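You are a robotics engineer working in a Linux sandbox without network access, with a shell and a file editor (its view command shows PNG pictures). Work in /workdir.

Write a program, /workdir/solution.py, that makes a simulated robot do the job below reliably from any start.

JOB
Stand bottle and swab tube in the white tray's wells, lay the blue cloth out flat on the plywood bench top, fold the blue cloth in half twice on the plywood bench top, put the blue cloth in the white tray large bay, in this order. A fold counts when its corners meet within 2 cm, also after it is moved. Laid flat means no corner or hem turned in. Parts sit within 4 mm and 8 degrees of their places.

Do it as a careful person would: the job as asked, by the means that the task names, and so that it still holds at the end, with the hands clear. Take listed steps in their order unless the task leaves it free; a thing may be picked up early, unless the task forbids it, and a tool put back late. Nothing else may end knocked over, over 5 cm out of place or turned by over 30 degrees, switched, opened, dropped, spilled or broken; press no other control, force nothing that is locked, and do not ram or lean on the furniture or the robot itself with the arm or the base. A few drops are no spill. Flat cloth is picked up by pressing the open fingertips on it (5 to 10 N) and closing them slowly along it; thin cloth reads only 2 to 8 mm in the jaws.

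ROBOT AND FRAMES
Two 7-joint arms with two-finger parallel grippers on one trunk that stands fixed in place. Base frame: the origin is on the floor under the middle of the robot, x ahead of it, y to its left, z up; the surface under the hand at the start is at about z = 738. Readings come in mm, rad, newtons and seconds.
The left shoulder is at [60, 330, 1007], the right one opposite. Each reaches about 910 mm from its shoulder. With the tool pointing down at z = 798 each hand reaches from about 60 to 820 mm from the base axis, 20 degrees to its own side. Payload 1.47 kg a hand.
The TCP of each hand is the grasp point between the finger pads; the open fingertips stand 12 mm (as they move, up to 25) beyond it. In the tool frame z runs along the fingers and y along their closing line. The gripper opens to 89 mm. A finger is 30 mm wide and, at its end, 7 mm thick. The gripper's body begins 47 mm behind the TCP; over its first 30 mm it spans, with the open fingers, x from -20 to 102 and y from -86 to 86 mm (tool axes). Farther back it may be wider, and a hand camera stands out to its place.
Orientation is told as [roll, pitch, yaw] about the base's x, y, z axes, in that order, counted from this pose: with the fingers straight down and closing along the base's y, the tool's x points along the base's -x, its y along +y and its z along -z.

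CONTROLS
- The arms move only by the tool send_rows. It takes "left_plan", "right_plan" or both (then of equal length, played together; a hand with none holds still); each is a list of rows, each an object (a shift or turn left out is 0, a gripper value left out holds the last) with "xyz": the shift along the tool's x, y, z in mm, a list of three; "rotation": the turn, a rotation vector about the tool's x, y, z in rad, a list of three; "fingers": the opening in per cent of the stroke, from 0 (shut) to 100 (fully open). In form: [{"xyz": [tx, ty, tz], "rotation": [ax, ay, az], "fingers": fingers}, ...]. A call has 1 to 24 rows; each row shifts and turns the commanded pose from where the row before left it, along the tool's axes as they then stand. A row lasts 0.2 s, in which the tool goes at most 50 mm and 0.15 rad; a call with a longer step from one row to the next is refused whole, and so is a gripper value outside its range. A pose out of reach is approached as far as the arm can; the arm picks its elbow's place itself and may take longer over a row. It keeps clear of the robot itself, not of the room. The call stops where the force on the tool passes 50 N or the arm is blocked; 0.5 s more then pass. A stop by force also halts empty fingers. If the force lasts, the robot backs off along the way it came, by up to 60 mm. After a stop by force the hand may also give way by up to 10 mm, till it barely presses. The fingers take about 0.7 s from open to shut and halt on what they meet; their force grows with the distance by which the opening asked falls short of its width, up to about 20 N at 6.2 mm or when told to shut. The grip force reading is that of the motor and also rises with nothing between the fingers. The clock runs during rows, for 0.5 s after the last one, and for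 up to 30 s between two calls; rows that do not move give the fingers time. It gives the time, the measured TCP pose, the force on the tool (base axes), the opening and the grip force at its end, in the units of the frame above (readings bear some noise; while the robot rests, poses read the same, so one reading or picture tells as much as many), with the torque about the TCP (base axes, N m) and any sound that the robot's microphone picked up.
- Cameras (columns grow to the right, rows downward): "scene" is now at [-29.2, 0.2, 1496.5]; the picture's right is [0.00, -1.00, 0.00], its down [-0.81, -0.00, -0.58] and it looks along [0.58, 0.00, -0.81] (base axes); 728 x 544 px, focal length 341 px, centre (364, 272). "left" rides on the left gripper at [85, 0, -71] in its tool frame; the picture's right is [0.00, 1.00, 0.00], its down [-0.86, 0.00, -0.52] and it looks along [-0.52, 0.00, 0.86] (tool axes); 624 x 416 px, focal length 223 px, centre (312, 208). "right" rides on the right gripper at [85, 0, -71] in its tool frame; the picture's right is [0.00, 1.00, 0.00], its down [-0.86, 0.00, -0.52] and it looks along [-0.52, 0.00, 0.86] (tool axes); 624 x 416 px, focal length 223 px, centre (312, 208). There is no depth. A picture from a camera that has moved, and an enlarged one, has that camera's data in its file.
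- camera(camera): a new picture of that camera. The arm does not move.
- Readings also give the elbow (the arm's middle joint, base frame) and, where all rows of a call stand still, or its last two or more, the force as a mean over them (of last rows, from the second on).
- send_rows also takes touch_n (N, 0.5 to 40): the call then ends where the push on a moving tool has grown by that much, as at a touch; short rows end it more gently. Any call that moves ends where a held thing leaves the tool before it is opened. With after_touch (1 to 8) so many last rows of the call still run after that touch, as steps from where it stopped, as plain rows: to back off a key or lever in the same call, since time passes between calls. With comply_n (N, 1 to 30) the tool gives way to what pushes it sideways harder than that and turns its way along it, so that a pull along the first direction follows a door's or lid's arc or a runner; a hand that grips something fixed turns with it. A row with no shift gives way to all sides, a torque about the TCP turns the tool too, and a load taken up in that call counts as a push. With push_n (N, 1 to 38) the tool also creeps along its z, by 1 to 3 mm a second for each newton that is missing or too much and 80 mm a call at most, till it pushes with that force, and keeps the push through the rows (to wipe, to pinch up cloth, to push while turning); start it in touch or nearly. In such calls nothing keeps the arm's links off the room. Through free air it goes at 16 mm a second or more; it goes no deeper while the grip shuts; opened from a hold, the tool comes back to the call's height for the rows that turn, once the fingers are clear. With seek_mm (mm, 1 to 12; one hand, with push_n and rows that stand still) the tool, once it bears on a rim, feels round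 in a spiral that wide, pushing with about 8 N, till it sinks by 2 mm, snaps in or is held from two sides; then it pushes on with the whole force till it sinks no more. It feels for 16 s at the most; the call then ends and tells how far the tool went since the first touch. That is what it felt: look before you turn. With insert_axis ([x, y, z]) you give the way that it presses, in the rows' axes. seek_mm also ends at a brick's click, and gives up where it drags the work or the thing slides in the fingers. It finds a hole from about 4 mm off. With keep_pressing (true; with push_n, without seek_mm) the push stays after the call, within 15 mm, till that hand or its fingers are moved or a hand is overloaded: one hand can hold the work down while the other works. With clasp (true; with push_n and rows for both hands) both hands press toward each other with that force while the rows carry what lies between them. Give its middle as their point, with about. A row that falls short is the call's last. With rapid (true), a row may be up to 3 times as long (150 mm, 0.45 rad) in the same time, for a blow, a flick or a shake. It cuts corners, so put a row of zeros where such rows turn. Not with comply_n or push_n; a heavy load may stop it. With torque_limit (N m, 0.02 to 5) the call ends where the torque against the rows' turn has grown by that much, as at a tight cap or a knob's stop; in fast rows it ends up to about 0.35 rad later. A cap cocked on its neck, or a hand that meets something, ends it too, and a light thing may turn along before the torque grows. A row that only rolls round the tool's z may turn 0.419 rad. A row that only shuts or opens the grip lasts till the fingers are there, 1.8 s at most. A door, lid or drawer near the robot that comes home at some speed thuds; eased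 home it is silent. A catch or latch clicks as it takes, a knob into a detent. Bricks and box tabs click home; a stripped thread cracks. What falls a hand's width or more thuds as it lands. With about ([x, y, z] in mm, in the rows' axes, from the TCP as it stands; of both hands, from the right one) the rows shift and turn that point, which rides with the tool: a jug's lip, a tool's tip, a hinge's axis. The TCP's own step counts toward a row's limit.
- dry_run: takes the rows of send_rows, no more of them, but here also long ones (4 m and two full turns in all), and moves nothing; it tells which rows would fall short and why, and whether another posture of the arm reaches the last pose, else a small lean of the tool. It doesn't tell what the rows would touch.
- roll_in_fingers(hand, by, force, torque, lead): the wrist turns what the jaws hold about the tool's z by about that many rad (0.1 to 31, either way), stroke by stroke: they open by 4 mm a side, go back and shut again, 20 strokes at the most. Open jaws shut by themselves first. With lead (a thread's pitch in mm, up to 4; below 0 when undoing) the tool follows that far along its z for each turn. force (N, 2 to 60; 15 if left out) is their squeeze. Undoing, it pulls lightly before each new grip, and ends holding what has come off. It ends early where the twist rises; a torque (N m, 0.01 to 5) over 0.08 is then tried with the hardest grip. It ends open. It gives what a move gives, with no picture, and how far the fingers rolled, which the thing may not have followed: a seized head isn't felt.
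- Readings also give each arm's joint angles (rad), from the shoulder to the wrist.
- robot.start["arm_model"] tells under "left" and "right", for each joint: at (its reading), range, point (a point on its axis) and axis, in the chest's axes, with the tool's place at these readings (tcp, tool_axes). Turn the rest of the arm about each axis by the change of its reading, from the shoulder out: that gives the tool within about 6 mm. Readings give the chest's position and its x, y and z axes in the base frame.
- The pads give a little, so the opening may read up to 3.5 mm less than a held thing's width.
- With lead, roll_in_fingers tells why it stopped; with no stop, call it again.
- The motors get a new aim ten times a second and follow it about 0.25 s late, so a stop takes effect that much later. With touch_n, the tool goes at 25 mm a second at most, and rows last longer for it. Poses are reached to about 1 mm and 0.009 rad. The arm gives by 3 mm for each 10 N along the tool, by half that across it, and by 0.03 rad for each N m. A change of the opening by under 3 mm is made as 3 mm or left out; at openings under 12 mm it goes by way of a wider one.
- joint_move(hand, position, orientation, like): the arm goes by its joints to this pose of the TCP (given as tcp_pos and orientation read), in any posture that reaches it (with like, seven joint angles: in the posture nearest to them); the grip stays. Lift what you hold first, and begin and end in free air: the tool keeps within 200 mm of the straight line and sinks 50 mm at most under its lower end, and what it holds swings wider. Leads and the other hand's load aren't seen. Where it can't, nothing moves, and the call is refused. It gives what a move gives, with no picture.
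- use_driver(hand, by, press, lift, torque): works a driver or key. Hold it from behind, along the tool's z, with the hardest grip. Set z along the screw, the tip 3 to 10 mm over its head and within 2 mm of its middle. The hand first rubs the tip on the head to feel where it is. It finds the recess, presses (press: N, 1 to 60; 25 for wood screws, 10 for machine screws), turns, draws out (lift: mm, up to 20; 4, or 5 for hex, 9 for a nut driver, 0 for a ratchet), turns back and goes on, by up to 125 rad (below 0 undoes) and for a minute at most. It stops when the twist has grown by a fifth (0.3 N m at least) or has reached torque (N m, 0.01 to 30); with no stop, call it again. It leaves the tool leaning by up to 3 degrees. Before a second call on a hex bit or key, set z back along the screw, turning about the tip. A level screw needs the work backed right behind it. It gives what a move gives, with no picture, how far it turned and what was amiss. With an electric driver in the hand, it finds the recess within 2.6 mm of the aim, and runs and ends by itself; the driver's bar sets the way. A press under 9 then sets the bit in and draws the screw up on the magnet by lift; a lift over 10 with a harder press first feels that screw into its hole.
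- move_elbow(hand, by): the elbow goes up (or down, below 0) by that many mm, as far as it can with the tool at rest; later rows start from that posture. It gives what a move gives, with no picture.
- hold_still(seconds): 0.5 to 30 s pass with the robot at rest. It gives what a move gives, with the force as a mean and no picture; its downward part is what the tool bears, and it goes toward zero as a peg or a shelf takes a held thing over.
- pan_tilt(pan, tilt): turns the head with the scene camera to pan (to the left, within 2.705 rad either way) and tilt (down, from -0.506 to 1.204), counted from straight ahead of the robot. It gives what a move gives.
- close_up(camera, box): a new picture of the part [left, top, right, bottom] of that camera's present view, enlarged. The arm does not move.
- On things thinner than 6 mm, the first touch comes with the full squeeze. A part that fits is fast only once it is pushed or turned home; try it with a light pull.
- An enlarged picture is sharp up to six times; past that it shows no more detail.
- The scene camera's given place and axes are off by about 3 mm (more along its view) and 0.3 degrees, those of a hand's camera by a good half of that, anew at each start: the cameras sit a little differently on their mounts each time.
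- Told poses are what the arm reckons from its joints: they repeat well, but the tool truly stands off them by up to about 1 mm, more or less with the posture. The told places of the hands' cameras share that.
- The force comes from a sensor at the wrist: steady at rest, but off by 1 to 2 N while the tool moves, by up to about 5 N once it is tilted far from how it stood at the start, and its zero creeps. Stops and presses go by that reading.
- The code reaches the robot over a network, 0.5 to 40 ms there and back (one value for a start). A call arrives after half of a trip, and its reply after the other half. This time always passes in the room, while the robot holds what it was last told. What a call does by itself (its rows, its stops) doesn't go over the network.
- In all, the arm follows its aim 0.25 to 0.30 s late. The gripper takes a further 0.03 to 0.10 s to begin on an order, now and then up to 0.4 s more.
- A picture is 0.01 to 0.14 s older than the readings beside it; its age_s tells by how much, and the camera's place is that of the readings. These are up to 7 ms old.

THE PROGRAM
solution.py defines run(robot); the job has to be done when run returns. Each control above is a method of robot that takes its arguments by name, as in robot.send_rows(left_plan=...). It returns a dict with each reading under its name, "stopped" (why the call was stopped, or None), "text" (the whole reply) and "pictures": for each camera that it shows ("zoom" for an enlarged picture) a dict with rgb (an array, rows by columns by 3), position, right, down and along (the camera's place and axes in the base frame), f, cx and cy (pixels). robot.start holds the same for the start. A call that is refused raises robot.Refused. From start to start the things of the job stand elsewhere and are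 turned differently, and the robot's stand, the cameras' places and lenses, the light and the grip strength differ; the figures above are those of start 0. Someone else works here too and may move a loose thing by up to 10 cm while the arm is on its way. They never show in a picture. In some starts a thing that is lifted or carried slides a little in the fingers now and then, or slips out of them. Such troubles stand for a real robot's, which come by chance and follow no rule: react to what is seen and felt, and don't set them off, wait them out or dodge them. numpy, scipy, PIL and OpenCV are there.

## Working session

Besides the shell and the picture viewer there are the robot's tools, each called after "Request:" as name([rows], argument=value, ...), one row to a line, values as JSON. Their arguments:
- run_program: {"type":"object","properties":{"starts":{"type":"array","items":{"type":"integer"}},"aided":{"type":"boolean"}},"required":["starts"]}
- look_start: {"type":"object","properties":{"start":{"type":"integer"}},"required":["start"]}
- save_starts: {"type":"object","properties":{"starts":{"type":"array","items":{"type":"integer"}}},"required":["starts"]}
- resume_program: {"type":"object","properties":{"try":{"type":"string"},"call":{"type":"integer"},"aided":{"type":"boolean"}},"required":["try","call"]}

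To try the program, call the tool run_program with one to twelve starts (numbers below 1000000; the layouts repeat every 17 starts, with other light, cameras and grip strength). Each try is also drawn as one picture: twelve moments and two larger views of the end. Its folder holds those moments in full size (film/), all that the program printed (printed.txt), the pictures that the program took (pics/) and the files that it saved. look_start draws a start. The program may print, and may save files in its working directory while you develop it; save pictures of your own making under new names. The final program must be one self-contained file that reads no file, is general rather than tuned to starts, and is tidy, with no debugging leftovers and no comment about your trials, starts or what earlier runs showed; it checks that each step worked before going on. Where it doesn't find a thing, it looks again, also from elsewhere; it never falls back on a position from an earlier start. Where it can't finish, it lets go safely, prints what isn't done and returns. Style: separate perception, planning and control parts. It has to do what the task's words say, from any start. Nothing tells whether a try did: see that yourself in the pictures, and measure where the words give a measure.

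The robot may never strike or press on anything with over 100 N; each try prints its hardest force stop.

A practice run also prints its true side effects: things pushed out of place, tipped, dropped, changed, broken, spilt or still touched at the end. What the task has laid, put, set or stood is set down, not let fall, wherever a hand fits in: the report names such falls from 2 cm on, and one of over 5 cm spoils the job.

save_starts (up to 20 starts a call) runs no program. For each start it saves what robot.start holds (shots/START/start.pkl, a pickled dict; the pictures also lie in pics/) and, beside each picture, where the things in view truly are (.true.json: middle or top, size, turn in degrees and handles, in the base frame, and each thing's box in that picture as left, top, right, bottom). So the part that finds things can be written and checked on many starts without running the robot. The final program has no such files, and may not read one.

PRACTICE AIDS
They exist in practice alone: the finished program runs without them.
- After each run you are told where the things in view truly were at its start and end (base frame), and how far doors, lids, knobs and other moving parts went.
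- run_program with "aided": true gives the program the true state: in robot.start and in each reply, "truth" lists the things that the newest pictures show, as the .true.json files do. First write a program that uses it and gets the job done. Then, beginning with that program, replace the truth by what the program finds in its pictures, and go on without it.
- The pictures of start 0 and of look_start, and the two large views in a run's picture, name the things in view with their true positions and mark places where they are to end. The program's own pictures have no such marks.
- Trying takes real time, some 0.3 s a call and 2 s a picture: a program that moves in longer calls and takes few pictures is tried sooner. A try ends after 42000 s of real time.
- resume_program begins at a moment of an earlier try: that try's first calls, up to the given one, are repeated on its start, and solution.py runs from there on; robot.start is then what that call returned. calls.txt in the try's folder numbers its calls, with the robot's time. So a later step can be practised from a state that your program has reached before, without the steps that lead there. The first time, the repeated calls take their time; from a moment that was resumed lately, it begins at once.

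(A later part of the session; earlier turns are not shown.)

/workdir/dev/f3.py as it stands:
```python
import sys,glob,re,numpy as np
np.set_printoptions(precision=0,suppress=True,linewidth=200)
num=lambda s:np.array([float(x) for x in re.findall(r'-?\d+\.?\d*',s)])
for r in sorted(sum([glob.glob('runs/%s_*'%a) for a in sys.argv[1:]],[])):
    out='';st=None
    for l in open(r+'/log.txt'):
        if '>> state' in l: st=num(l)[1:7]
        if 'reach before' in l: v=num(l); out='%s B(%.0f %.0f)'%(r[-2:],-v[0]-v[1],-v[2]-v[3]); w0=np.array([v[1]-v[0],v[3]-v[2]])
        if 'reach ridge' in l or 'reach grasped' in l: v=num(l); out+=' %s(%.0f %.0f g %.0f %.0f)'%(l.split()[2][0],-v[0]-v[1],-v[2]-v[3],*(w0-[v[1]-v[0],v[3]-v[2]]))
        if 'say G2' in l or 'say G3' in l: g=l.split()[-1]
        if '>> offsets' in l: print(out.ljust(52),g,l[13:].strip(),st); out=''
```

Request:
run_program(starts=[45,46,47,48,49,50,51,52,53,54,55,56], aided=true)

```text
start 45: the program ran to its end; ended at 1248 s after 699 calls; force stops 0; side effects: none; picture: runs/068_start45/film.png
truly, at the start (base frame, mm): orange cleaner bottle middle [392.0, -150.0, 760.0], turned -71.0 degrees; green swab tube middle [392.0, -240.0, 755.0], turned -106.0 degrees; blue cloth middle [588.0, -188.0, 763.0], its own corners [[706.0, -255.0, 743.0], [664.0, -170.0, 743.0], [518.0, -122.0, 745.0], [538.0, -242.0, 763.0]], 27% lying open; plywood bench top top [711.0, 254.0, 742.0], turned -91.0 degrees; white tray large bay top [482.0, 359.0, 746.0], turned -91.0 degrees
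truly, at the end (base frame, mm): orange cleaner bottle middle [630.0, 407.0, 805.0], turned -75.0 degrees; green swab tube middle [627.0, 302.0, 786.0], turned -69.0 degrees; blue cloth middle [488.0, 358.0, 750.0], its own corners [[405.0, 282.0, 750.0], [442.0, 279.0, 752.0], [420.0, 271.0, 758.0], [410.0, 271.0, 748.0]], 26% lying open; plywood bench top top [711.0, 254.0, 742.0], turned -91.0 degrees; white tray large bay top [482.0, 359.0, 746.0], turned -91.0 degrees; white cleaning tray middle [519.0, 358.0, 756.0], turned -91.0 degrees
27 s 46 p 68 p 96 D 96 b2 b11 94 b0 b3 97 b0 b0 89 p 94 D 98 b4 b4 98 b1 b0 98 z2 diag 470 472 fold1 o 2.4 2.4 e5 e8 51 G1 (-0 -2) (4 1) fold2 o 3.2 e1 O 3.6 3.2 26 G2=12 D 27 G2=13 27 stow un(l2.0) 26 stow o 3.2 25 G3=19 25 25 25 [715] AGAIN s 20 s 41 p 50 p 65 p 93 D 96 b3 b7 96 b5 b1 96 b3 b7 96 b5 b1 96 z2 diag 459 466 fold1 o 2.0 2.4 e2 e-3 49 G1 (0 2) (3 -4) fold2 o 3.6 e-4 O 3.2 3.6 26 G2=17 D 27 G2=17 27 stow o 3.2 26 G3=37 [1247] Done.

start 46: the program ran to its end; ended at 1428 s after 765 calls; force stops 0; side effects: none; picture: runs/068_start46/film.png
truly, at the start (base frame, mm): orange cleaner bottle middle [410.0, -111.0, 759.0], turned -80.0 degrees; green swab tube middle [390.0, -213.0, 753.0], turned -63.0 degrees; blue cloth middle [579.0, -142.0, 762.0], its own corners [[700.0, -206.0, 741.0], [656.0, -122.0, 741.0], [508.0, -78.0, 744.0], [531.0, -198.0, 762.0]], 27% lying open; plywood bench top top [690.0, 303.0, 741.0], turned -90.0 degrees; white tray large bay top [458.0, 402.0, 744.0], turned -90.0 degrees; white cleaning tray middle [495.0, 402.0, 755.0], turned -90.0 degrees
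truly, at the end (base frame, mm): orange cleaner bottle middle [603.0, 454.0, 803.0], turned -77.0 degrees; green swab tube middle [603.0, 349.0, 784.0], turned -70.0 degrees; blue cloth middle [457.0, 125.0, 743.0], its own corners [[378.0, 45.0, 749.0], [385.0, 42.0, 750.0], [383.0, 43.0, 742.0], [376.0, 50.0, 743.0]], 26% lying open; plywood bench top top [690.0, 303.0, 741.0], turned -90.0 degrees; white tray large bay top [458.0, 402.0, 744.0], turned -90.0 degrees; white cleaning tray middle [494.0, 402.0, 755.0], turned -90.0 degrees; test monitor middle [722.0, -596.0, 837.0], turned -90.0 degrees
[72] Bslip 27 s 33 p 46 p 67 p 98 D 99 b2 b0 98 b4 b1 98 p 98 D 98 b1 b3 98 b5 b2 100 z1 diag 475 466 fold1 o 2.0 2.3 e-3 e-1 52 G1 (1 -4) (0 -6) fold2 o 4.3 e-4 O 3.1 4.3 27 G2=13 D 27 G2=13 27 [680] AGAIN s 24 s 38 p 40 p 35 s 31 s 36 p 35 p 42 p 44 p 80 D 87 p 95 D 97 b6 b3 97 b0 b0 95 b7 b1 94 b0 b0 98 z1 diag 469 465 fold1 o 2.0 2.0 e-4 e4 50 G1 (-3 2) (5 -1) fold2 o 3.5 e-2 O 3.5 3.5 26 G2=13 D 26 G2=14 26 [1428] AGAIN [1428] Not done: lay the cloth out flat, fold it twice and put it in the large bay.

start 47: the program ran to its end; ended at 1027 s after 568 calls; force stops 0; side effects: none; picture: runs/068_start47/film.png
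truly, at the start (base frame, mm): orange cleaner bottle middle [476.0, -141.0, 756.0], turned -92.0 degrees; green swab tube middle [454.0, -210.0, 750.0], turned -75.0 degrees; blue cloth middle [639.0, -135.0, 757.0], its own corners [[770.0, -172.0, 738.0], [710.0, -98.0, 738.0], [558.0, -88.0, 738.0], [600.0, -204.0, 744.0]], 28% lying open; plywood bench top top [658.0, 326.0, 737.0], turned -78.0 degrees; white tray large bay top [410.0, 375.0, 741.0], turned -78.0 degrees; white cleaning tray middle [447.0, 383.0, 752.0], turned -78.0 degrees
truly, at the end (base frame, mm): orange cleaner bottle middle [547.0, 460.0, 803.0], turned -63.0 degrees; green swab tube middle [571.0, 353.0, 783.0], turned -66.0 degrees; blue cloth middle [478.0, 60.0, 741.0], its own corners [[400.0, -5.0, 738.0], [417.0, -34.0, 740.0], [415.0, -35.0, 739.0], [415.0, -32.0, 738.0]], 25% lying open; plywood bench top top [658.0, 326.0, 737.0], turned -78.0 degrees; white tray large bay top [410.0, 375.0, 741.0], turned -78.0 degrees; white cleaning tray middle [447.0, 383.0, 752.0], turned -78.0 degrees
28 s 33 p 43 p un(r6.0 l0.0) 43 s 36 p 60 p 95 D 96 b4 b4 95 b0 b3 100 z3 diag 475 465 fold1 o 2.5 2.5 e4 e4 51 G1 (0 -5) (0 -7) fold2 o 2.0 e9 O 2.8 2.0 25 G2=18 D 26 G2=19 26 [574] AGAIN s 55 p 55 p 89 D 96 p 96 D 97 b2 b3 97 b4 b2 100 z13 diag 472 468 fold1 o 2.5 2.5 e0 e4 51 G1 (0 -1) (-1 -3) fold2 o 2.8 e2 O 4.0 2.8 27 G2=4 D 26 G2=5 26 stow un(l2.0) 25 stow un(l2.5) 25 [1027] AGAIN [1027] Not done: lay the cloth out flat, fold it twice and put it in the large bay.

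start 48: the program ran to its end; ended at 1029 s after 582 calls; force stops 0; side effects: none; picture: runs/068_start48/film.png
truly, at the start (base frame, mm): orange cleaner bottle middle [352.0, -143.0, 749.0], turned -85.0 degrees; green swab tube middle [388.0, -241.0, 743.0], turned -87.0 degrees; blue cloth middle [559.0, -216.0, 752.0], its own corners [[680.0, -276.0, 731.0], [634.0, -194.0, 731.0], [485.0, -154.0, 734.0], [512.0, -273.0, 751.0]], 27% lying open; plywood bench top top [656.0, 233.0, 730.0], turned -88.0 degrees; white tray large bay top [420.0, 324.0, 734.0], turned -88.0 degrees; white cleaning tray middle [457.0, 326.0, 745.0], turned -88.0 degrees
truly, at the end (base frame, mm): orange cleaner bottle middle [568.0, 383.0, 795.0], turned -68.0 degrees; green swab tube middle [574.0, 275.0, 776.0], turned -17.0 degrees; blue cloth middle [434.0, 39.0, 733.0], its own corners [[343.0, -12.0, 731.0], [369.0, -53.0, 736.0], [374.0, -61.0, 732.0], [345.0, -23.0, 733.0]], 29% lying open; plywood bench top top [656.0, 233.0, 730.0], turned -88.0 degrees; white tray large bay top [420.0, 324.0, 734.0], turned -88.0 degrees; white cleaning tray middle [457.0, 325.0, 745.0], turned -88.0 degrees
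[71] Bslip REFUSED 27 s 47 p 84 D 90 p 97 D 97 b6 b8 98 b4 b2 98 b0 b0 93 b0 b0 97 z12 diag 465 464 fold1 o 2.4 2.4 e3 e-4 50 G1 (-1 -3) (3 -3) fold2 o 4.0 e4 O 11.5 4.0 32 G2=133 32 [571] AGAIN p 63 p 62 p 66 p 78 D 82 p 98 D 100 b5 b4 100 b3 b8 100 z8 diag 465 468 fold1 o 1.9 2.4 e-2 e-6 52 G1 (-2 -1) (2 1) fold2 un(r1.6) o 3.6 e-3 O 2.9 3.6 29 G2=58 D 29 G2=58 29 [1028] AGAIN [1028] Not done: lay the cloth out flat, fold it twice and put it in the large bay.

start 49: the program ran to its end; ended at 1114 s after 618 calls; force stops 0; side effects: none; picture: runs/068_start49/film.png
truly, at the start (base frame, mm): orange cleaner bottle middle [358.0, -112.0, 751.0], turned -103.0 degrees; green swab tube middle [355.0, -205.0, 745.0], turned -83.0 degrees; blue cloth middle [518.0, -154.0, 753.0], its own corners [[633.0, -227.0, 733.0], [596.0, -140.0, 733.0], [452.0, -79.0, 737.0], [460.0, -209.0, 740.0]], 28% lying open; plywood bench top top [666.0, 281.0, 732.0], turned -94.0 degrees; white tray large bay top [442.0, 399.0, 736.0], turned -94.0 degrees; white cleaning tray middle [480.0, 396.0, 747.0], turned -94.0 degrees
truly, at the end (base frame, mm): orange cleaner bottle middle [602.0, 444.0, 797.0], turned -67.0 degrees; green swab tube middle [592.0, 338.0, 778.0], turned -79.0 degrees; blue cloth middle [439.0, 389.0, 739.0], its own corners [[356.0, 314.0, 740.0], [356.0, 318.0, 737.0], [356.0, 319.0, 742.0], [356.0, 315.0, 741.0]], 26% lying open; plywood bench top top [666.0, 281.0, 732.0], turned -94.0 degrees; white tray large bay top [446.0, 405.0, 736.0], turned -95.0 degrees; white cleaning tray middle [483.0, 402.0, 747.0], turned -95.0 degrees; test monitor middle [623.0, -618.0, 829.0], turned -94.0 degrees
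28 s 37 p 46 p 96 D 98 b6 b10 98 b1 b5 98 b2 b8 99 b0 b2 99 z7 diag 473 464 fold1 o 2.5 2.5 e-1 e4 50 G1 (0 0) (-3 -4) fold2 o 2.5 e1 O 29.9 30.2 46 [543] AGAIN p 38 s 27 s 30 p 38 p 60 p 85 D 94 b9 b0 95 b2 b6 97 b6 b2 97 b4 b4 97 z10 diag 465 461 fold1 o 2.5 2.5 e-2 e10 51 G1 (-2 1) (-3 -7) fold2 o 2.9 e0 O 3.2 2.9 26 G2=12 D 27 G2=11 27 stow o 3.2 26 G3=5 [1113] Done.

start 50: the program ran to its end; ended at 1005 s after 558 calls; force stops 0; side effects: none; picture: runs/068_start50/film.png
truly, at the start (base frame, mm): orange cleaner bottle middle [400.0, -189.0, 758.0], turned -94.0 degrees; green swab tube middle [409.0, -248.0, 753.0], turned -84.0 degrees; blue cloth middle [558.0, -215.0, 761.0], its own corners [[684.0, -268.0, 741.0], [632.0, -189.0, 741.0], [481.0, -158.0, 743.0], [515.0, -276.0, 759.0]], 27% lying open; plywood bench top top [631.0, 238.0, 740.0], turned -85.0 degrees; white tray large bay top [391.0, 316.0, 744.0], turned -85.0 degrees; white cleaning tray middle [427.0, 320.0, 754.0], turned -85.0 degrees
truly, at the end (base frame, mm): orange cleaner bottle middle [532.0, 380.0, 803.0], turned 18.0 degrees; green swab tube middle [542.0, 276.0, 784.0], turned -27.0 degrees; blue cloth middle [428.0, 15.0, 747.0], its own corners [[457.0, -93.0, 741.0], [434.0, -104.0, 747.0], [324.0, -51.0, 743.0], [335.0, -52.0, 741.0]], 30% lying open; plywood bench top top [631.0, 238.0, 740.0], turned -85.0 degrees; white tray large bay top [391.0, 316.0, 744.0], turned -85.0 degrees; white cleaning tray middle [428.0, 319.0, 754.0], turned -85.0 degrees
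[44] Bslip 28 s 32 p 51 p 70 p 94 D 96 b2 b5 97 b6 b5 98 z4 diag 469 458 fold1 o 2.4 2.4 e-2 e-2 50 G1 (-1 -9) (-2 -9) fold2 o 2.9 e-5 O 3.1 2.9 26 G2=19 D 27 G2=19 27 [528] AGAIN s 37 p 91 D 96 b5 b7 96 b22 b0 94 b27 b1 91 p 95 D 99 b6 b2 99 b0 b1 99 z4 diag 470 471 fold1L o 2.4 2.4 e1 e2 51 G1 (1 3) (2 3) fold2 o 3.6 e3 O 11.2 3.6 30 G2=139 30 [1005] AGAIN [1005] Not done: lay the cloth out flat, fold it twice and put it in the large bay.

start 51: the program ran to its end; ended at 1255 s after 675 calls; force stops 0; side effects: none; picture: runs/068_start51/film.png
truly, at the start (base frame, mm): orange cleaner bottle middle [381.0, -198.0, 757.0], turned -98.0 degrees; green swab tube middle [392.0, -288.0, 751.0], turned -100.0 degrees; blue cloth middle [565.0, -233.0, 760.0], its own corners [[686.0, -295.0, 739.0], [641.0, -213.0, 739.0], [492.0, -171.0, 742.0], [517.0, -290.0, 759.0]], 27% lying open; plywood bench top top [669.0, 214.0, 738.0], turned -89.0 degrees; white tray large bay top [434.0, 308.0, 742.0], turned -89.0 degrees; white cleaning tray middle [471.0, 309.0, 753.0], turned -89.0 degrees
truly, at the end (base frame, mm): orange cleaner bottle middle [583.0, 364.0, 803.0], turned -76.0 degrees; green swab tube middle [584.0, 257.0, 783.0], turned -18.0 degrees; blue cloth middle [444.0, 303.0, 745.0], its own corners [[372.0, 217.0, 746.0], [371.0, 219.0, 745.0], [372.0, 219.0, 744.0], [370.0, 222.0, 744.0]], 26% lying open; plywood bench top top [669.0, 214.0, 738.0], turned -89.0 degrees; white tray large bay top [434.0, 308.0, 742.0], turned -89.0 degrees; white cleaning tray middle [471.0, 309.0, 753.0], turned -89.0 degrees
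27 s 26 s 34 p 35 p 80 D 94 p 93 D 98 b3 b3 98 b4 b3 98 z4 diag 470 466 fold1 o 2.5 2.1 e-4 e-4 51 G1 (1 7) (8 4) fold2 o 3.6 e-4 O 3.2 3.6 26 G2=19 D 27 G2=19 27 [566] AGAIN s 23 s 22 s 23 s 24 s 31 s 36 p un(l0.0 r3.6) 36 p 39 s 38 p 85 D 93 p 92 D 98 b2 b5 98 b0 b1 98 z8 diag 467 468 fold1 o 2.5 2.1 e4 e1 51 G1 (1 0) (1 -4) fold2 o 2.9 e0 O 2.9 2.9 27 G2=17 D 26 G2=16 26 stow o 3.2 26 G3=6 [1254] Done.

start 52: the program ran to its end; ended at 613 s after 335 calls; force stops 0; side effects: none; picture: runs/068_start52/film.png
truly, at the start (base frame, mm): orange cleaner bottle middle [436.0, -287.0, 761.0], turned -100.0 degrees; green swab tube middle [441.0, -367.0, 756.0], turned -106.0 degrees; blue cloth middle [597.0, -334.0, 764.0], its own corners [[709.0, -410.0, 744.0], [674.0, -322.0, 744.0], [532.0, -265.0, 745.0], [542.0, -390.0, 755.0]], 26% lying open; plywood bench top top [752.0, 98.0, 743.0], turned -96.0 degrees; white tray large bay top [532.0, 220.0, 747.0], turned -96.0 degrees; white cleaning tray middle [568.0, 216.0, 757.0], turned -96.0 degrees
truly, at the end (base frame, mm): orange cleaner bottle middle [680.0, 255.0, 805.0], turned -56.0 degrees; green swab tube middle [669.0, 152.0, 786.0], turned -85.0 degrees; blue cloth middle [529.0, 215.0, 750.0], its own corners [[446.0, 142.0, 757.0], [445.0, 138.0, 750.0], [439.0, 149.0, 747.0], [450.0, 158.0, 759.0]], 26% lying open; plywood bench top top [752.0, 98.0, 743.0], turned -96.0 degrees; white tray large bay top [531.0, 219.0, 747.0], turned -96.0 degrees; white cleaning tray middle [567.0, 215.0, 757.0], turned -96.0 degrees
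26 s 27 s 29 s 42 p 63 p 96 D 98 b2 b8 98 b3 b3 99 z8 diag 468 464 fold1 o 2.4 2.1 e1 e-3 50 G1 (0 0) (5 7) fold2 o 3.5 e1 O 3.1 3.5 27 G2=12 D 27 G2=13 27 stow o 3.8 26 G3=22 [612] Done.

start 53: the program ran to its end; ended at 1498 s after 775 calls; force stops 0; side effects: none; picture: runs/068_start53/film.png
truly, at the start (base frame, mm): orange cleaner bottle middle [427.0, -161.0, 760.0], turned -85.0 degrees; green swab tube middle [423.0, -218.0, 754.0], turned -91.0 degrees; blue cloth middle [579.0, -157.0, 762.0], its own corners [[704.0, -212.0, 742.0], [654.0, -131.0, 742.0], [504.0, -99.0, 742.0], [529.0, -219.0, 753.0]], 28% lying open; plywood bench top top [659.0, 296.0, 742.0], turned -86.0 degrees; white tray large bay top [422.0, 378.0, 745.0], turned -86.0 degrees; white cleaning tray middle [457.0, 381.0, 756.0], turned -86.0 degrees
truly, at the end (base frame, mm): orange cleaner bottle middle [559.0, 437.0, 804.0], turned -59.0 degrees; green swab tube middle [562.0, 335.0, 785.0], turned -71.0 degrees; blue cloth middle [401.0, 369.0, 749.0], its own corners [[323.0, 293.0, 748.0], [320.0, 291.0, 746.0], [316.0, 307.0, 751.0], [323.0, 290.0, 754.0]], 25% lying open; plywood bench top top [659.0, 296.0, 742.0], turned -86.0 degrees; white tray large bay top [417.0, 381.0, 745.0], turned -88.0 degrees; white cleaning tray middle [453.0, 382.0, 756.0], turned -88.0 degrees
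unc 26 s 37 p 59 p 86 D 90 p 98 D 100 b7 b5 100 b1 b1 100 z6 diag 475 468 fold1 o 2.0 2.4 e-6 e-6 51 G1 (0 -3) (1 -3) fold2 o 3.6 e0 O 4.1 3.6 26 G2=5 D 26 G2=4 26 stow un(l0.0) 26 stow un(l2.4) 25 [661] AGAIN s 43 p 41 p 49 p 48 p 47 s 53 p un(r0.0 l2.7) 55 s 41 p 85 D 98 b11 b4 98 b8 b7 98 b11 b3 98 b9 b5 98 p 94 D 99 b0 b8 99 b8 b3 99 z7 diag 470 463 fold1L o 2.0 2.4 e0 e1 52 G1 (1 -1) (3 0) fold2 o 4.1 e1 O 4.1 4.1 26 G2=10 D 27 G2=9 27 stow o 2.7 25 G3=19 [1497] Done.

start 54: the program ran to its end; ended at 1827 s after 978 calls; force stops 0; side effects: none; picture: runs/068_start54/film.png
truly, at the start (base frame, mm): orange cleaner bottle middle [358.0, -181.0, 756.0], turned -83.0 degrees; green swab tube middle [299.0, -245.0, 751.0], turned -83.0 degrees; blue cloth middle [484.0, -222.0, 760.0], its own corners [[600.0, -291.0, 738.0], [561.0, -205.0, 738.0], [417.0, -152.0, 738.0], [430.0, -278.0, 743.0]], 26% lying open; plywood bench top top [625.0, 218.0, 738.0], turned -93.0 degrees; white tray large bay top [399.0, 332.0, 742.0], turned -93.0 degrees; white cleaning tray middle [436.0, 329.0, 752.0], turned -93.0 degrees
truly, at the end (base frame, mm): orange cleaner bottle middle [552.0, 374.0, 802.0], turned -126.0 degrees; green swab tube middle [544.0, 267.0, 782.0], turned -71.0 degrees; blue cloth middle [404.0, 324.0, 746.0], its own corners [[337.0, 230.0, 743.0], [334.0, 232.0, 742.0], [329.0, 253.0, 751.0], [344.0, 236.0, 745.0]], 25% lying open; plywood bench top top [625.0, 218.0, 738.0], turned -93.0 degrees; white tray large bay top [399.0, 331.0, 742.0], turned -94.0 degrees; white cleaning tray middle [436.0, 329.0, 752.0], turned -94.0 degrees; test monitor middle [596.0, -682.0, 834.0], turned -93.0 degrees
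unc 26 s 46 p 25 s 25 s 36 p 47 p 79 D 86 p 91 D 98 b16 b4 98 b3 b5 98 b14 b4 98 b3 b4 98 p 93 D 99 b3 b5 99 b15 b1 99 b3 b6 99 b15 b2 99 p 92 D 100 b3 b3 100 b11 b3 100 z8 diag 472 450 fold1 o 2.3 2.3 e-4 e-2 50 G1 (-1 -1) (14 -18) fold2 o 3.7 e0 O 3.2 3.7 26 G2=23 D 27 G2=23 27 stow un(l1.2) 27 stow o 2.8 26 G3=36 [1192] AGAIN s 26 s 26 s 19 s 26 s 26 s 39 s 33 s 39 p 78 p 93 D 98 b4 b1 98 b7 b2 99 z16 diag 476 458 fold1 o 2.1 2.3 e-11 e1 51 G1 (-1 -5) (1 -9) fold2 o 2.8 e2 O 3.2 2.8 26 G2=14 D 26 G2=14 26 stow o 2.8 25 G3=26 [1826] AGAIN [1826] Not done: lay the cloth out flat, fold it twice and put it in the large bay.

start 55: the program ran to its end; ended at 4 s after 4 calls; force stops 0; side effects: none; picture: runs/068_start55/film.png
truly, at the start (base frame, mm): orange cleaner bottle middle [358.0, -93.0, 751.0], turned -111.0 degrees; green swab tube middle [397.0, -184.0, 745.0], turned -67.0 degrees; blue cloth middle [552.0, -158.0, 754.0], its own corners [[660.0, -241.0, 733.0], [630.0, -152.0, 733.0], [492.0, -84.0, 736.0], [496.0, -205.0, 754.0]], 27% lying open; plywood bench top top [735.0, 262.0, 733.0], turned -99.0 degrees; white tray large bay top [522.0, 398.0, 736.0], turned -99.0 degrees; white cleaning tray middle [558.0, 392.0, 747.0], turned -99.0 degrees
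truly, at the end (base frame, mm): orange cleaner bottle middle [358.0, -93.0, 751.0], turned -111.0 degrees; green swab tube middle [397.0, -184.0, 745.0], turned -67.0 degrees; blue cloth middle [552.0, -158.0, 754.0], its own corners [[660.0, -241.0, 733.0], [630.0, -152.0, 733.0], [492.0, -84.0, 736.0], [496.0, -205.0, 754.0]], 27% lying open; plywood bench top top [735.0, 262.0, 733.0], turned -99.0 degrees; white tray large bay top [522.0, 398.0, 736.0], turned -99.0 degrees; white cleaning tray middle [558.0, 392.0, 747.0], turned -99.0 degrees; test monitor middle [617.0, -630.0, 829.0], turned -99.0 degrees
[4] Stopped: the tray is not in sight. [4] Not done: stand the bottle in its well; stand the swab tube in its well; lay the cloth out flat, fold it twice and put it in the large bay.

start 56: the program ran to its end; ended at 1548 s after 815 calls; force stops 0; side effects: none; picture: runs/068_start56/film.png
truly, at the start (base frame, mm): orange cleaner bottle middle [419.0, -183.0, 762.0], turned -96.0 degrees; green swab tube middle [418.0, -252.0, 756.0], turned -100.0 degrees; blue cloth middle [567.0, -228.0, 765.0], its own corners [[683.0, -296.0, 745.0], [643.0, -211.0, 745.0], [497.0, -161.0, 748.0], [517.0, -281.0, 765.0]], 26% lying open; plywood bench top top [694.0, 213.0, 744.0], turned -92.0 degrees; white tray large bay top [467.0, 321.0, 748.0], turned -92.0 degrees; white cleaning tray middle [503.0, 319.0, 758.0], turned -92.0 degrees; test monitor middle [691.0, -687.0, 840.0], turned -92.0 degrees
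truly, at the end (base frame, mm): orange cleaner bottle middle [610.0, 365.0, 806.0], turned -80.0 degrees; green swab tube middle [606.0, 262.0, 787.0], turned -65.0 degrees; blue cloth middle [450.0, 48.0, 747.0], its own corners [[358.0, -22.0, 745.0], [354.0, -1.0, 745.0], [363.0, -16.0, 760.0], [365.0, -19.0, 753.0]], 27% lying open; plywood bench top top [694.0, 213.0, 744.0], turned -92.0 degrees; white tray large bay top [466.0, 319.0, 748.0], turned -92.0 degrees; white cleaning tray middle [501.0, 318.0, 758.0], turned -92.0 degrees
27 s 54 p 72 p 87 D 87 p 89 D 90 p 84 D 86 p 83 D 86 p 84 D 86 p 95 D 98 b2 b4 98 b7 b3 99 z5 diag 474 466 fold1L o 2.4 2.0 e-1 e10 50 G1 (-1 -3) (3 4) fold2 o 4.1 e5 O 3.6 4.1 26 G2=11 D 26 G2=12 26 stow un(l0.0) 26 stow un(l2.0) 25 stow o 3.6 28 G3=56 [885] AGAIN s 24 s 24 s 22 s 33 p 70 p 81 D 89 p 84 D 91 p 86 D 90 p 94 D 99 b4 b0 99 b7 b2 99 z8 diag 473 464 fold1 o 2.4 2.4 e-2 e2 50 G1 (1 -4) (-0 -8) fold2 o 4.1 e-1 O 2.7 4.1 26 G2=23 D 27 G2=23 27 [1547] AGAIN [1547] Not done: lay the cloth out flat, fold it twice and put it in the large bay.
```

```bash
cd /workdir; cat src/c_see_cloth.py; python dev/f3.py 068
```

```text
CLOTH_SIDE = 332.0
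OUTLINE_STEP = 2.0

# A corner of the cloth's outline. Its two edges (counter-clockwise one first) are unit vectors
# away from it, with the lengths over which they run straight. A bold one is sharp and stands far out.
Corner = namedtuple('Corner', 'point index angle edges runs boldness')


def fit_line(points):
    """A point on the best line through these points, and its direction from the first to the last."""
    middle = points.mean(axis=0)
    direction = np.linalg.svd(points - middle, full_matrices=False)[2][0]
    return middle, direction * np.sign(direction @ (points[-1] - points[0]))


def crossing(first, second):
    """Where two level lines meet."""
    normal = left_of(second[1])
    slope = first[1] @ normal
    return first[0] + first[1] * ((second[0] - first[0]) @ normal) / (slope if abs(slope) > 1e-3 else 1e-3)


class Cloth:
    """The cloth's outline as seen from above, counter-clockwise in even steps, and the share of its area that shows."""

    def __init__(self, points):
        points = gaussian_filter1d(points, 1.0, axis=0, mode='wrap')
        signed_area = cv2.contourArea(points[:, :2].astype(np.float32), True)
        loop = np.vstack([points, points[:1]])[::1 if signed_area > 0 else -1]
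        walked = np.r_[0, np.cumsum(np.linalg.norm(np.diff(loop, axis=0), axis=1))]
        marks = np.arange(0, walked[-1], OUTLINE_STEP)
        self.outline = np.column_stack([np.interp(marks, walked, column) for column in loop.T])
        self.share = abs(signed_area) / CLOTH_SIDE ** 2
        self.middle = self.outline.mean(axis=0)
        self.corners = self.find_corners()
        self.sheet = fit_sheet(self)

    def stretch(self, index, start, end):
        """The outline from `start` to `end` mm after one of its points."""
        count = int(abs(end - start) / OUTLINE_STEP) + 1
        return self.outline[np.round(index + np.linspace(start, end, count) / OUTLINE_STEP).astype(int) % len(self.outline)]

    def bends(self, arm):
        """How far the outline turns left at each point, measured over `arm` mm each way."""
        count = int(arm / OUTLINE_STEP)
        after = np.roll(self.outline, -count, axis=0) - self.outline
        before = np.roll(after, count, axis=0)
        return np.arctan2(np.cross(before, after)[:, 2], np.sum(before * after, axis=1))

    def find_corners(self):
        bends, kinks = self.bends(16), np.abs(self.bends(10)) > 0.36
        boldness = 1.55 * self.bends(70) + 1.3 * self.bends(8)
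        corners = []
        for index in np.flatnonzero((bends > 0.5) & (bends == maximum_filter1d(bends, 17, mode='wrap'))):
            runs, lines = [], []
            for way in (1, -1):
                steps = np.arange(8, 260)
                kinked = np.r_[kinks[(index + way * steps[:-1]) % len(kinks)], True]
                runs.append(steps[kinked.argmax()] * OUTLINE_STEP + 4)
                lines.append(fit_line(self.stretch(index, way * 7, way * np.clip(runs[-1] - 4, 22, 50))))
            tip, point = crossing(*lines), self.outline[index]
            bluntness = np.linalg.norm(self.stretch(index, -10, 10) - tip, axis=1).min()
            angle = float(np.arccos(np.clip(lines[0][1] @ lines[1][1], -1, 1)))
            corners.append(Corner(tip if bluntness < 6 else point, index, angle, (lines[0][1], lines[1][1]), runs, boldness[index]))
        return corners

    def nearest(self, point):
        return self.outline[np.argmin(np.linalg.norm(self.outline - point, axis=1))]


class Sheet:
    """A four-sided figure, given by its sides' lines counter-clockwise; side i runs from corner i to the next."""

    def __init__(self, lines):
        self.lines = lines
        self.corners = np.array([crossing(lines[i - 1], lines[i]) for i in range(4)])
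        self.middles = (self.corners + np.roll(self.corners, -1, axis=0)) / 2
        self.lengths = np.linalg.norm(np.roll(self.corners, -1, axis=0) - self.corners, axis=1)
        self.outward = np.array([-left_of(along) for _, along in lines])
        self.middle = self.corners.mean(axis=0)
        self.diagonals = np.linalg.norm(self.corners[:2] - self.corners[2:], axis=1)

    def side_toward(self, direction):
        return int(np.argmax(self.outward @ direction))


def fit_sheet(cloth):
    """The four-sided figure that follows the cloth's outline best."""
    box = cv2.boxPoints(cv2.minAreaRect(cloth.outline[:, :2].astype(np.float32)))
    box = [at_height(p, cloth.middle[2]) for p in box[::1 if cv2.contourArea(box, True) > 0 else -1]]
    sheet = Sheet([(box[i], level(box[(i + 1) % 4] - box[i])) for i in range(4)])
    side = np.argmax([(cloth.outline - middle) @ outward for middle, outward in zip(sheet.middles, sheet.outward)], axis=0)
    lines = []
    for i, (_, along) in enumerate(sheet.lines):
        position = (cloth.outline - sheet.middles[i]) @ along
        own = np.flatnonzero((side == i) & (np.abs(position) < 0.42 * sheet.lengths[i]))
        lines.append(fit_line(cloth.outline[own[np.argsort(position[own])]]) if len(own) > 10 else sheet.lines[i])
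    return Sheet(lines)


def misfit(cloth):
    """How far the outline strays from its figure's sides, and how far it stays from its corners."""
    sheet = cloth.sheet
    outside = np.max([(cloth.outline - middle) @ outward for middle, outward in zip(sheet.middles, sheet.outward)], axis=0)
    return np.abs(outside).max(), max(apart(cloth.nearest(corner), corner) for corner in sheet.corners)


def is_open(cloth):
    """Whether the cloth lies in one layer, but for ripples and curled corners."""
    return cloth.share > 0.92 and np.ptp(cloth.sheet.lengths) < 22 and misfit(cloth)[1] < 32


def is_flat(cloth, slack):
    """Whether the cloth shows its whole square, with no hem turned in."""
    sheet = cloth.sheet
    return (cloth.share > 0.96 - 0.005 * slack and np.ptp(sheet.lengths) < 13 + slack / 2
            and np.ptp(sheet.diagonals) < 16 + slack and misfit(cloth)[0] < 9 + slack / 3)


def is_rectangle(cloth, length, width, slack):
    """Whether the outline is a clean rectangle of this size, with no layer standing out by more than `slack`."""
    sides = cloth.sheet.lengths
    excess = np.roll(sides, int(sides[1::2].sum() > sides[::2].sum())) - [length, width, length, width]
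    return -slack - 4 < excess.min() and excess.max() < slack and max(misfit(cloth)) < slack + 2


def lies_in_bay(cloth, tray):
    """Whether the cloth lies between the walls of the tray's large bay."""
    return (max(map(tray.distance, cloth.outline)) < 4 and abs((cloth.sheet.middle - tray.bay()) @ left_of(tray.ahead)) < 22
            and ((cloth.outline - tray.bay()) @ tray.ahead).max() < tray.scale * TRAY_WIDTH / 2 + 8)


def refine_sheet(view, sheet, needed):
    """The figure as a hand camera sees it from nearby; None unless the needed sides are where they were."""
    blue, across = view.evidence('blue'), np.arange(-22, 22.1, 0.5)
    lines = list(sheet.lines)
    for i, (_, along) in enumerate(sheet.lines):
        points = sheet.middles[i] + np.linspace(-0.46, 0.46, 60)[:, None] * sheet.lengths[i] * along
        profiles = view.sample(blue, points[:, None] + across[:, None] * sheet.outward[i])
        counts = (profiles > 0).sum(axis=1)
        beyond = np.take_along_axis(profiles, np.minimum(counts[:, None] + np.arange(4, 9), len(across) - 1), axis=1)
        clear = ((profiles[:, :6].min(axis=1) > 0.5) & (beyond.max(axis=1) < -0.5)
                 & (np.linalg.norm((points - view.position)[:, :2], axis=1) < 260))
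        if clear.sum() >= 6:
            lines[i] = sheet.middles[i] + sheet.outward[i] * (across[0] + 0.5 * np.median(counts[clear])), along
        elif i in needed:
            return None
    return Sheet(lines)


def find_cloth(view, level_z, allowed):
    """The largest patch of blue wherever allowed(point) holds; None if there is none."""
    plan = Plan((120, -700), (1000, 700), level_z, 1.25)
    mask = (view.sample(view.evidence('blue'), plan.points) > 0).astype(np.uint8)
    for outline in blobs(cv2.morphologyEx(mask, cv2.MORPH_OPEN, disc(3)), 5000):
        if allowed(plan.place(outline).mean(axis=0)):
            return Cloth(plan.place(outline))
    return None


def has_moved(view, cloth):
    """Whether blue shows outside the cloth's known outline; the hands may hide part of it."""
    plan = Plan(cloth.outline.min(axis=0) - 100, cloth.outline.max(axis=0) + 100, cloth.middle[2], 3.0)
    outside = cv2.dilate(plan.fill(cloth.outline), disc(5)) == 0
    return np.sum(outside & (view.sample(view.evidence('blue'), plan.points) > 0.8)) * plan.cell ** 2 > 500


def cloth_shift(view, cloth, point):
    """How far the cloth round a point lies from where its known outline has it; None if it is not there."""
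    search, half = 24, 62
    wide = Plan(point - half - search, point + half + search, cloth.middle[2], 1.0)
    seen = view.sample(view.evidence('blue'), wide.points)
    expected = 2 * wide.fill(cloth.outline).astype(np.float32) - 1
    inner = seen[search:-search, search:-search]
    agreement = cv2.matchTemplate(expected, inner, cv2.TM_CCORR)[::-1, ::-1] / max(np.abs(inner).sum(), 3000)
    shifts = Plan((-search, -search), (search, search), 0, 1.0).points
    best = np.unravel_index(np.argmax(agreement - 0.0012 * np.linalg.norm(shifts, axis=2)), agreement.shape)
    return shifts[best] if agreement[best] > 0.8 and np.abs(shifts[best]).max() < search else None


def bluntness(view, sheet, index):
    """How far the cloth stays from one of the figure's corners, seen from nearby; None if it is not there."""
    seen = refine_sheet(view, sheet, ((index - 1) % 4, index))
    if seen is None:
        return None
    corner = seen.corners[index]
    plan = Plan(corner - 50, corner + 50, corner[2], 1.0)
    blue = cv2.morphologyEx((view.sample(view.evidence('blue'), plan.points) > 0).astype(np.uint8), cv2.MORPH_OPEN, disc(3))
    return float(np.linalg.norm(plan.points - corner, axis=2)[blue > 0].min(initial=50))


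def lopsidedness(view, point, lead, middle):
    """How much farther the cloth reaches ahead of a raised point than behind it."""
    blue, reaches, steps = view.evidence('blue'), [], np.arange(80, 200)
    starts = point + np.arange(4, 24, 2)[:, None, None] * level(middle - point)
    for way in (1, -1):
        profiles = view.sample(blue, starts + steps[:, None] * way * lead)
        reaches.append(np.median(np.where(gaussian_filter1d(profiles, 1.5) > 0, steps, steps[0]).max(axis=1)))
    return float(reaches[0] - reaches[1])
45 B(1 -1) r(3 3 g 50 48) g(5 4 g 54 51)             G2=12 (6 -5 0) (10 -6 0) (9 -4 1) [167. 168. 162. 168.   4.   6.]
                                                     G2=13 (6 -5 0) (11 -7 1) (8 -6 2) [171. 165. 162. 170.   4.   7.]
                                                     G3=19 (-2 -5 0) (-2 -12 4) (-18 -0 3) [174. 179. 163. 170.   9.  10.]
45 B(2 -1) r(3 1 g 51 50) g(-6 -5 g 84 80)           G2=17 (16 -6 0) (14 -7 5) (12 -2 7) [164. 167. 165. 167.   6.   7.]
                                                     G2=17 (15 -7 0) (13 -8 5) (11 -3 7) [165. 168. 165. 170.   4.   6.]
                                                     G3=37 (11 -5 -2) (11 -15 8) (2 -37 2) [176. 178. 166. 166.  11.  14.]
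46 B(-1 -11) r(-4 -14 g 49 49) g(8 2 g 63 65)        G2=13 (11 -7 0) (10 -4 3) (8 0 4) [170. 169. 163. 172.   8.   7.]
                                                     G2=13 (11 -7 -1) (9 -7 3) (3 -3 4) [178. 166. 161. 176.   6.   7.]
46 B(-9 -9) r(-4 -4 g 47 47) g(-5 -4 g 48 47)        G2=13 (7 -7 -1) (8 -9 6) (7 -1 5) [170. 176. 168. 162.   7.   5.]
                                                     G2=14 (7 -7 -1) (8 -9 7) (5 -2 6) [170. 178. 167. 161.   4.   6.]
47 B(0 -12) r(-4 -16 g 50 50) g(-3 -14 g 49 48)      G2=18 (13 4 0) (17 -7 0) (13 -7 2) [171. 176. 161. 154.   7.   9.]
                                                     G2=19 (14 4 0) (17 -8 1) (5 -6 3) [177. 182. 164. 156.   8.  12.]
47 B(-4 -8) r(1 -4 g 51 50) g(3 -1 g 71 71)          G2=4 (2 0 1) (2 0 2) (3 3 2) [166. 168. 166. 163.   7.   4.]
                                                     G2=5 (1 0 1) (0 0 2) (-4 1 2) [166. 166. 165. 163.   2.   2.]
48 B(0 -6) r(6 0 g 46 46) g(9 1 g 49 47)             G2=133 (60 -118 7) (64 -109 9) (11 -15 0) [181. 205. 206. 192.  29.  51.]
48 B(0 -1) r(1 2 g 47 47) g(30 33 g 76 78)           G2=58 (11 -1 2) (51 -27 1) (44 -23 5) [182. 181. 168. 169.  16.  20.]
                                                     G2=58 (11 -2 2) (50 -29 1) (42 -25 5) [182. 183. 168. 167.  17.  21.]
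49 B(-2 -8) r(0 -2 g 52 50) g(2 4 g 72 76)           G2=12 (11 -3 2) (11 -3 3) (6 -1 3) [171. 166. 161. 170.   8.   7.]
                                                     G2=11 (10 -3 3) (10 -3 4) (4 -1 4) [173. 168. 161. 172.   6.   8.]
                                                     G3=5 (4 -0 3) (3 -0 4) (-1 0 5) [169. 174. 165. 172.   5.   5.]
50 B(0 -18) r(4 -15 g 52 51) g(9 8 g 77 82)          G2=19 (18 -4 0) (16 1 0) (17 5 2) [166. 169. 165. 162.   8.   5.]
                                                     G2=19 (18 -4 -1) (15 -3 1) (9 2 2) [174. 174. 164. 159.   5.   6.]
50 B(-5 1) r(1 8 g 50 49) g(-5 7 g 56 50)            G2=139 (53 -118 0) (61 -94 6) (-2 11 2) [160. 188. 217. 189.  22.  41.]
51 B(-10 1) r(-11 1 g 49 46) g(-5 -7 g 81 78)        G2=19 (16 -11 -1) (16 -11 0) (16 -8 0) [181. 168. 159. 168.  10.  14.]
                                                     G2=19 (15 -11 -1) (14 -11 1) (10 -7 0) [181. 168. 160. 172.  10.  13.]
51 B(-6 -10) r(-4 -7 g 42 41) g(-4 -7 g 42 41)       G2=17 (10 -4 0) (16 -4 -1) (17 0 -1) [166. 166. 167. 163.   7.   3.]
                                                     G2=16 (9 -4 -1) (15 -4 -1) (14 0 -1) [168. 166. 169. 163.   6.   4.]
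                                                     G3=6 (3 -2 0) (3 -1 1) (5 -2 2) [171. 168. 173. 164.   6.   4.]
52 B(-12 -5) r(-7 0 g 49 49) g(-7 -10 g 71 73)       G2=12 (11 -5 1) (8 -4 5) (3 -0 9) [169. 166. 162. 170.   8.   7.]
                                                     G2=13 (11 -5 1) (8 -4 5) (2 1 9) [170. 167. 162. 172.   7.   7.]
                                                     G3=22 (10 -7 3) (6 -8 10) (-10 -10 12) [176. 168. 162. 177.   6.   9.]
53 B(-4 -10) r(0 -7 g 54 53) g(1 -3 g 75 77)         G2=5 (2 0 1) (1 -2 4) (3 2 4) [165. 168. 163. 167.   4.   3.]
                                                     G2=4 (2 1 1) (0 -2 3) (1 0 4) [167. 164. 162. 169.   3.   3.]
53 B(0 0) r(1 1 g 61 59) g(12 10 g 80 78)            G2=10 (4 -2 1) (10 1 2) (9 5 2) [163. 170. 164. 166.   5.   5.]
                                                     G2=9 (4 -2 1) (9 -0 2) (7 3 2) [164. 169. 166. 169.   3.   5.]
                                                     G3=19 (-2 -3 2) (1 -3 8) (-16 3 5) [170. 167. 163. 175.   7.   9.]
54 B(3 -16) r(7 -12 g 48 48) g(12 -3 g 61 59)        G2=23 (7 -5 1) (-1 -22 4) (13 -4 4) [170. 169. 164. 168.   6.   7.]
                                                     G2=23 (7 -5 2) (-2 -23 3) (9 -5 4) [171. 169. 164. 172.   6.   9.]
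                                                     G3=36 (-3 -5 3) (-17 -31 -4) (-7 -15 -2) [182. 168. 171. 175.  12.  17.]
54 B(7 -7) r(8 -5 g 53 52) g(0 0 g 75 83)            G2=14 (13 -5 0) (11 -4 1) (10 -1 10) [172. 169. 161. 169.   6.   6.]
                                                     G2=14 (13 -5 0) (11 -4 0) (8 -2 9) [175. 170. 161. 172.   6.   7.]
                                                     G3=26 (2 -3 1) (-5 -10 3) (-21 6 9) [178. 180. 167. 168.  11.  15.]
56 B(0 1) r(8 12 g 54 55) g(1 0 g 73 75)             G2=11 (7 -1 0) (9 -6 1) (6 -2 1) [166. 167. 160. 166.   4.   4.]
                                                     G2=12 (8 -0 0) (10 -6 1) (6 -3 1) [168. 164. 160. 168.   2.   3.]
                                                     G3=56 (0 0 1) (-28 -6 -2) (-55 10 -8) [171. 184. 166. 180.   9.  10.]
56 B(-5 -17) r(-4 -14 g 55 53) g(7 -9 g 82 66)       G2=23 (21 -5 0) (19 -12 6) (17 -7 14) [179. 167. 155. 166.   6.   6.]
                                                     G2=23 (21 -5 0) (18 -12 8) (15 -9 15) [187. 164. 154. 174.   6.   7.]
```

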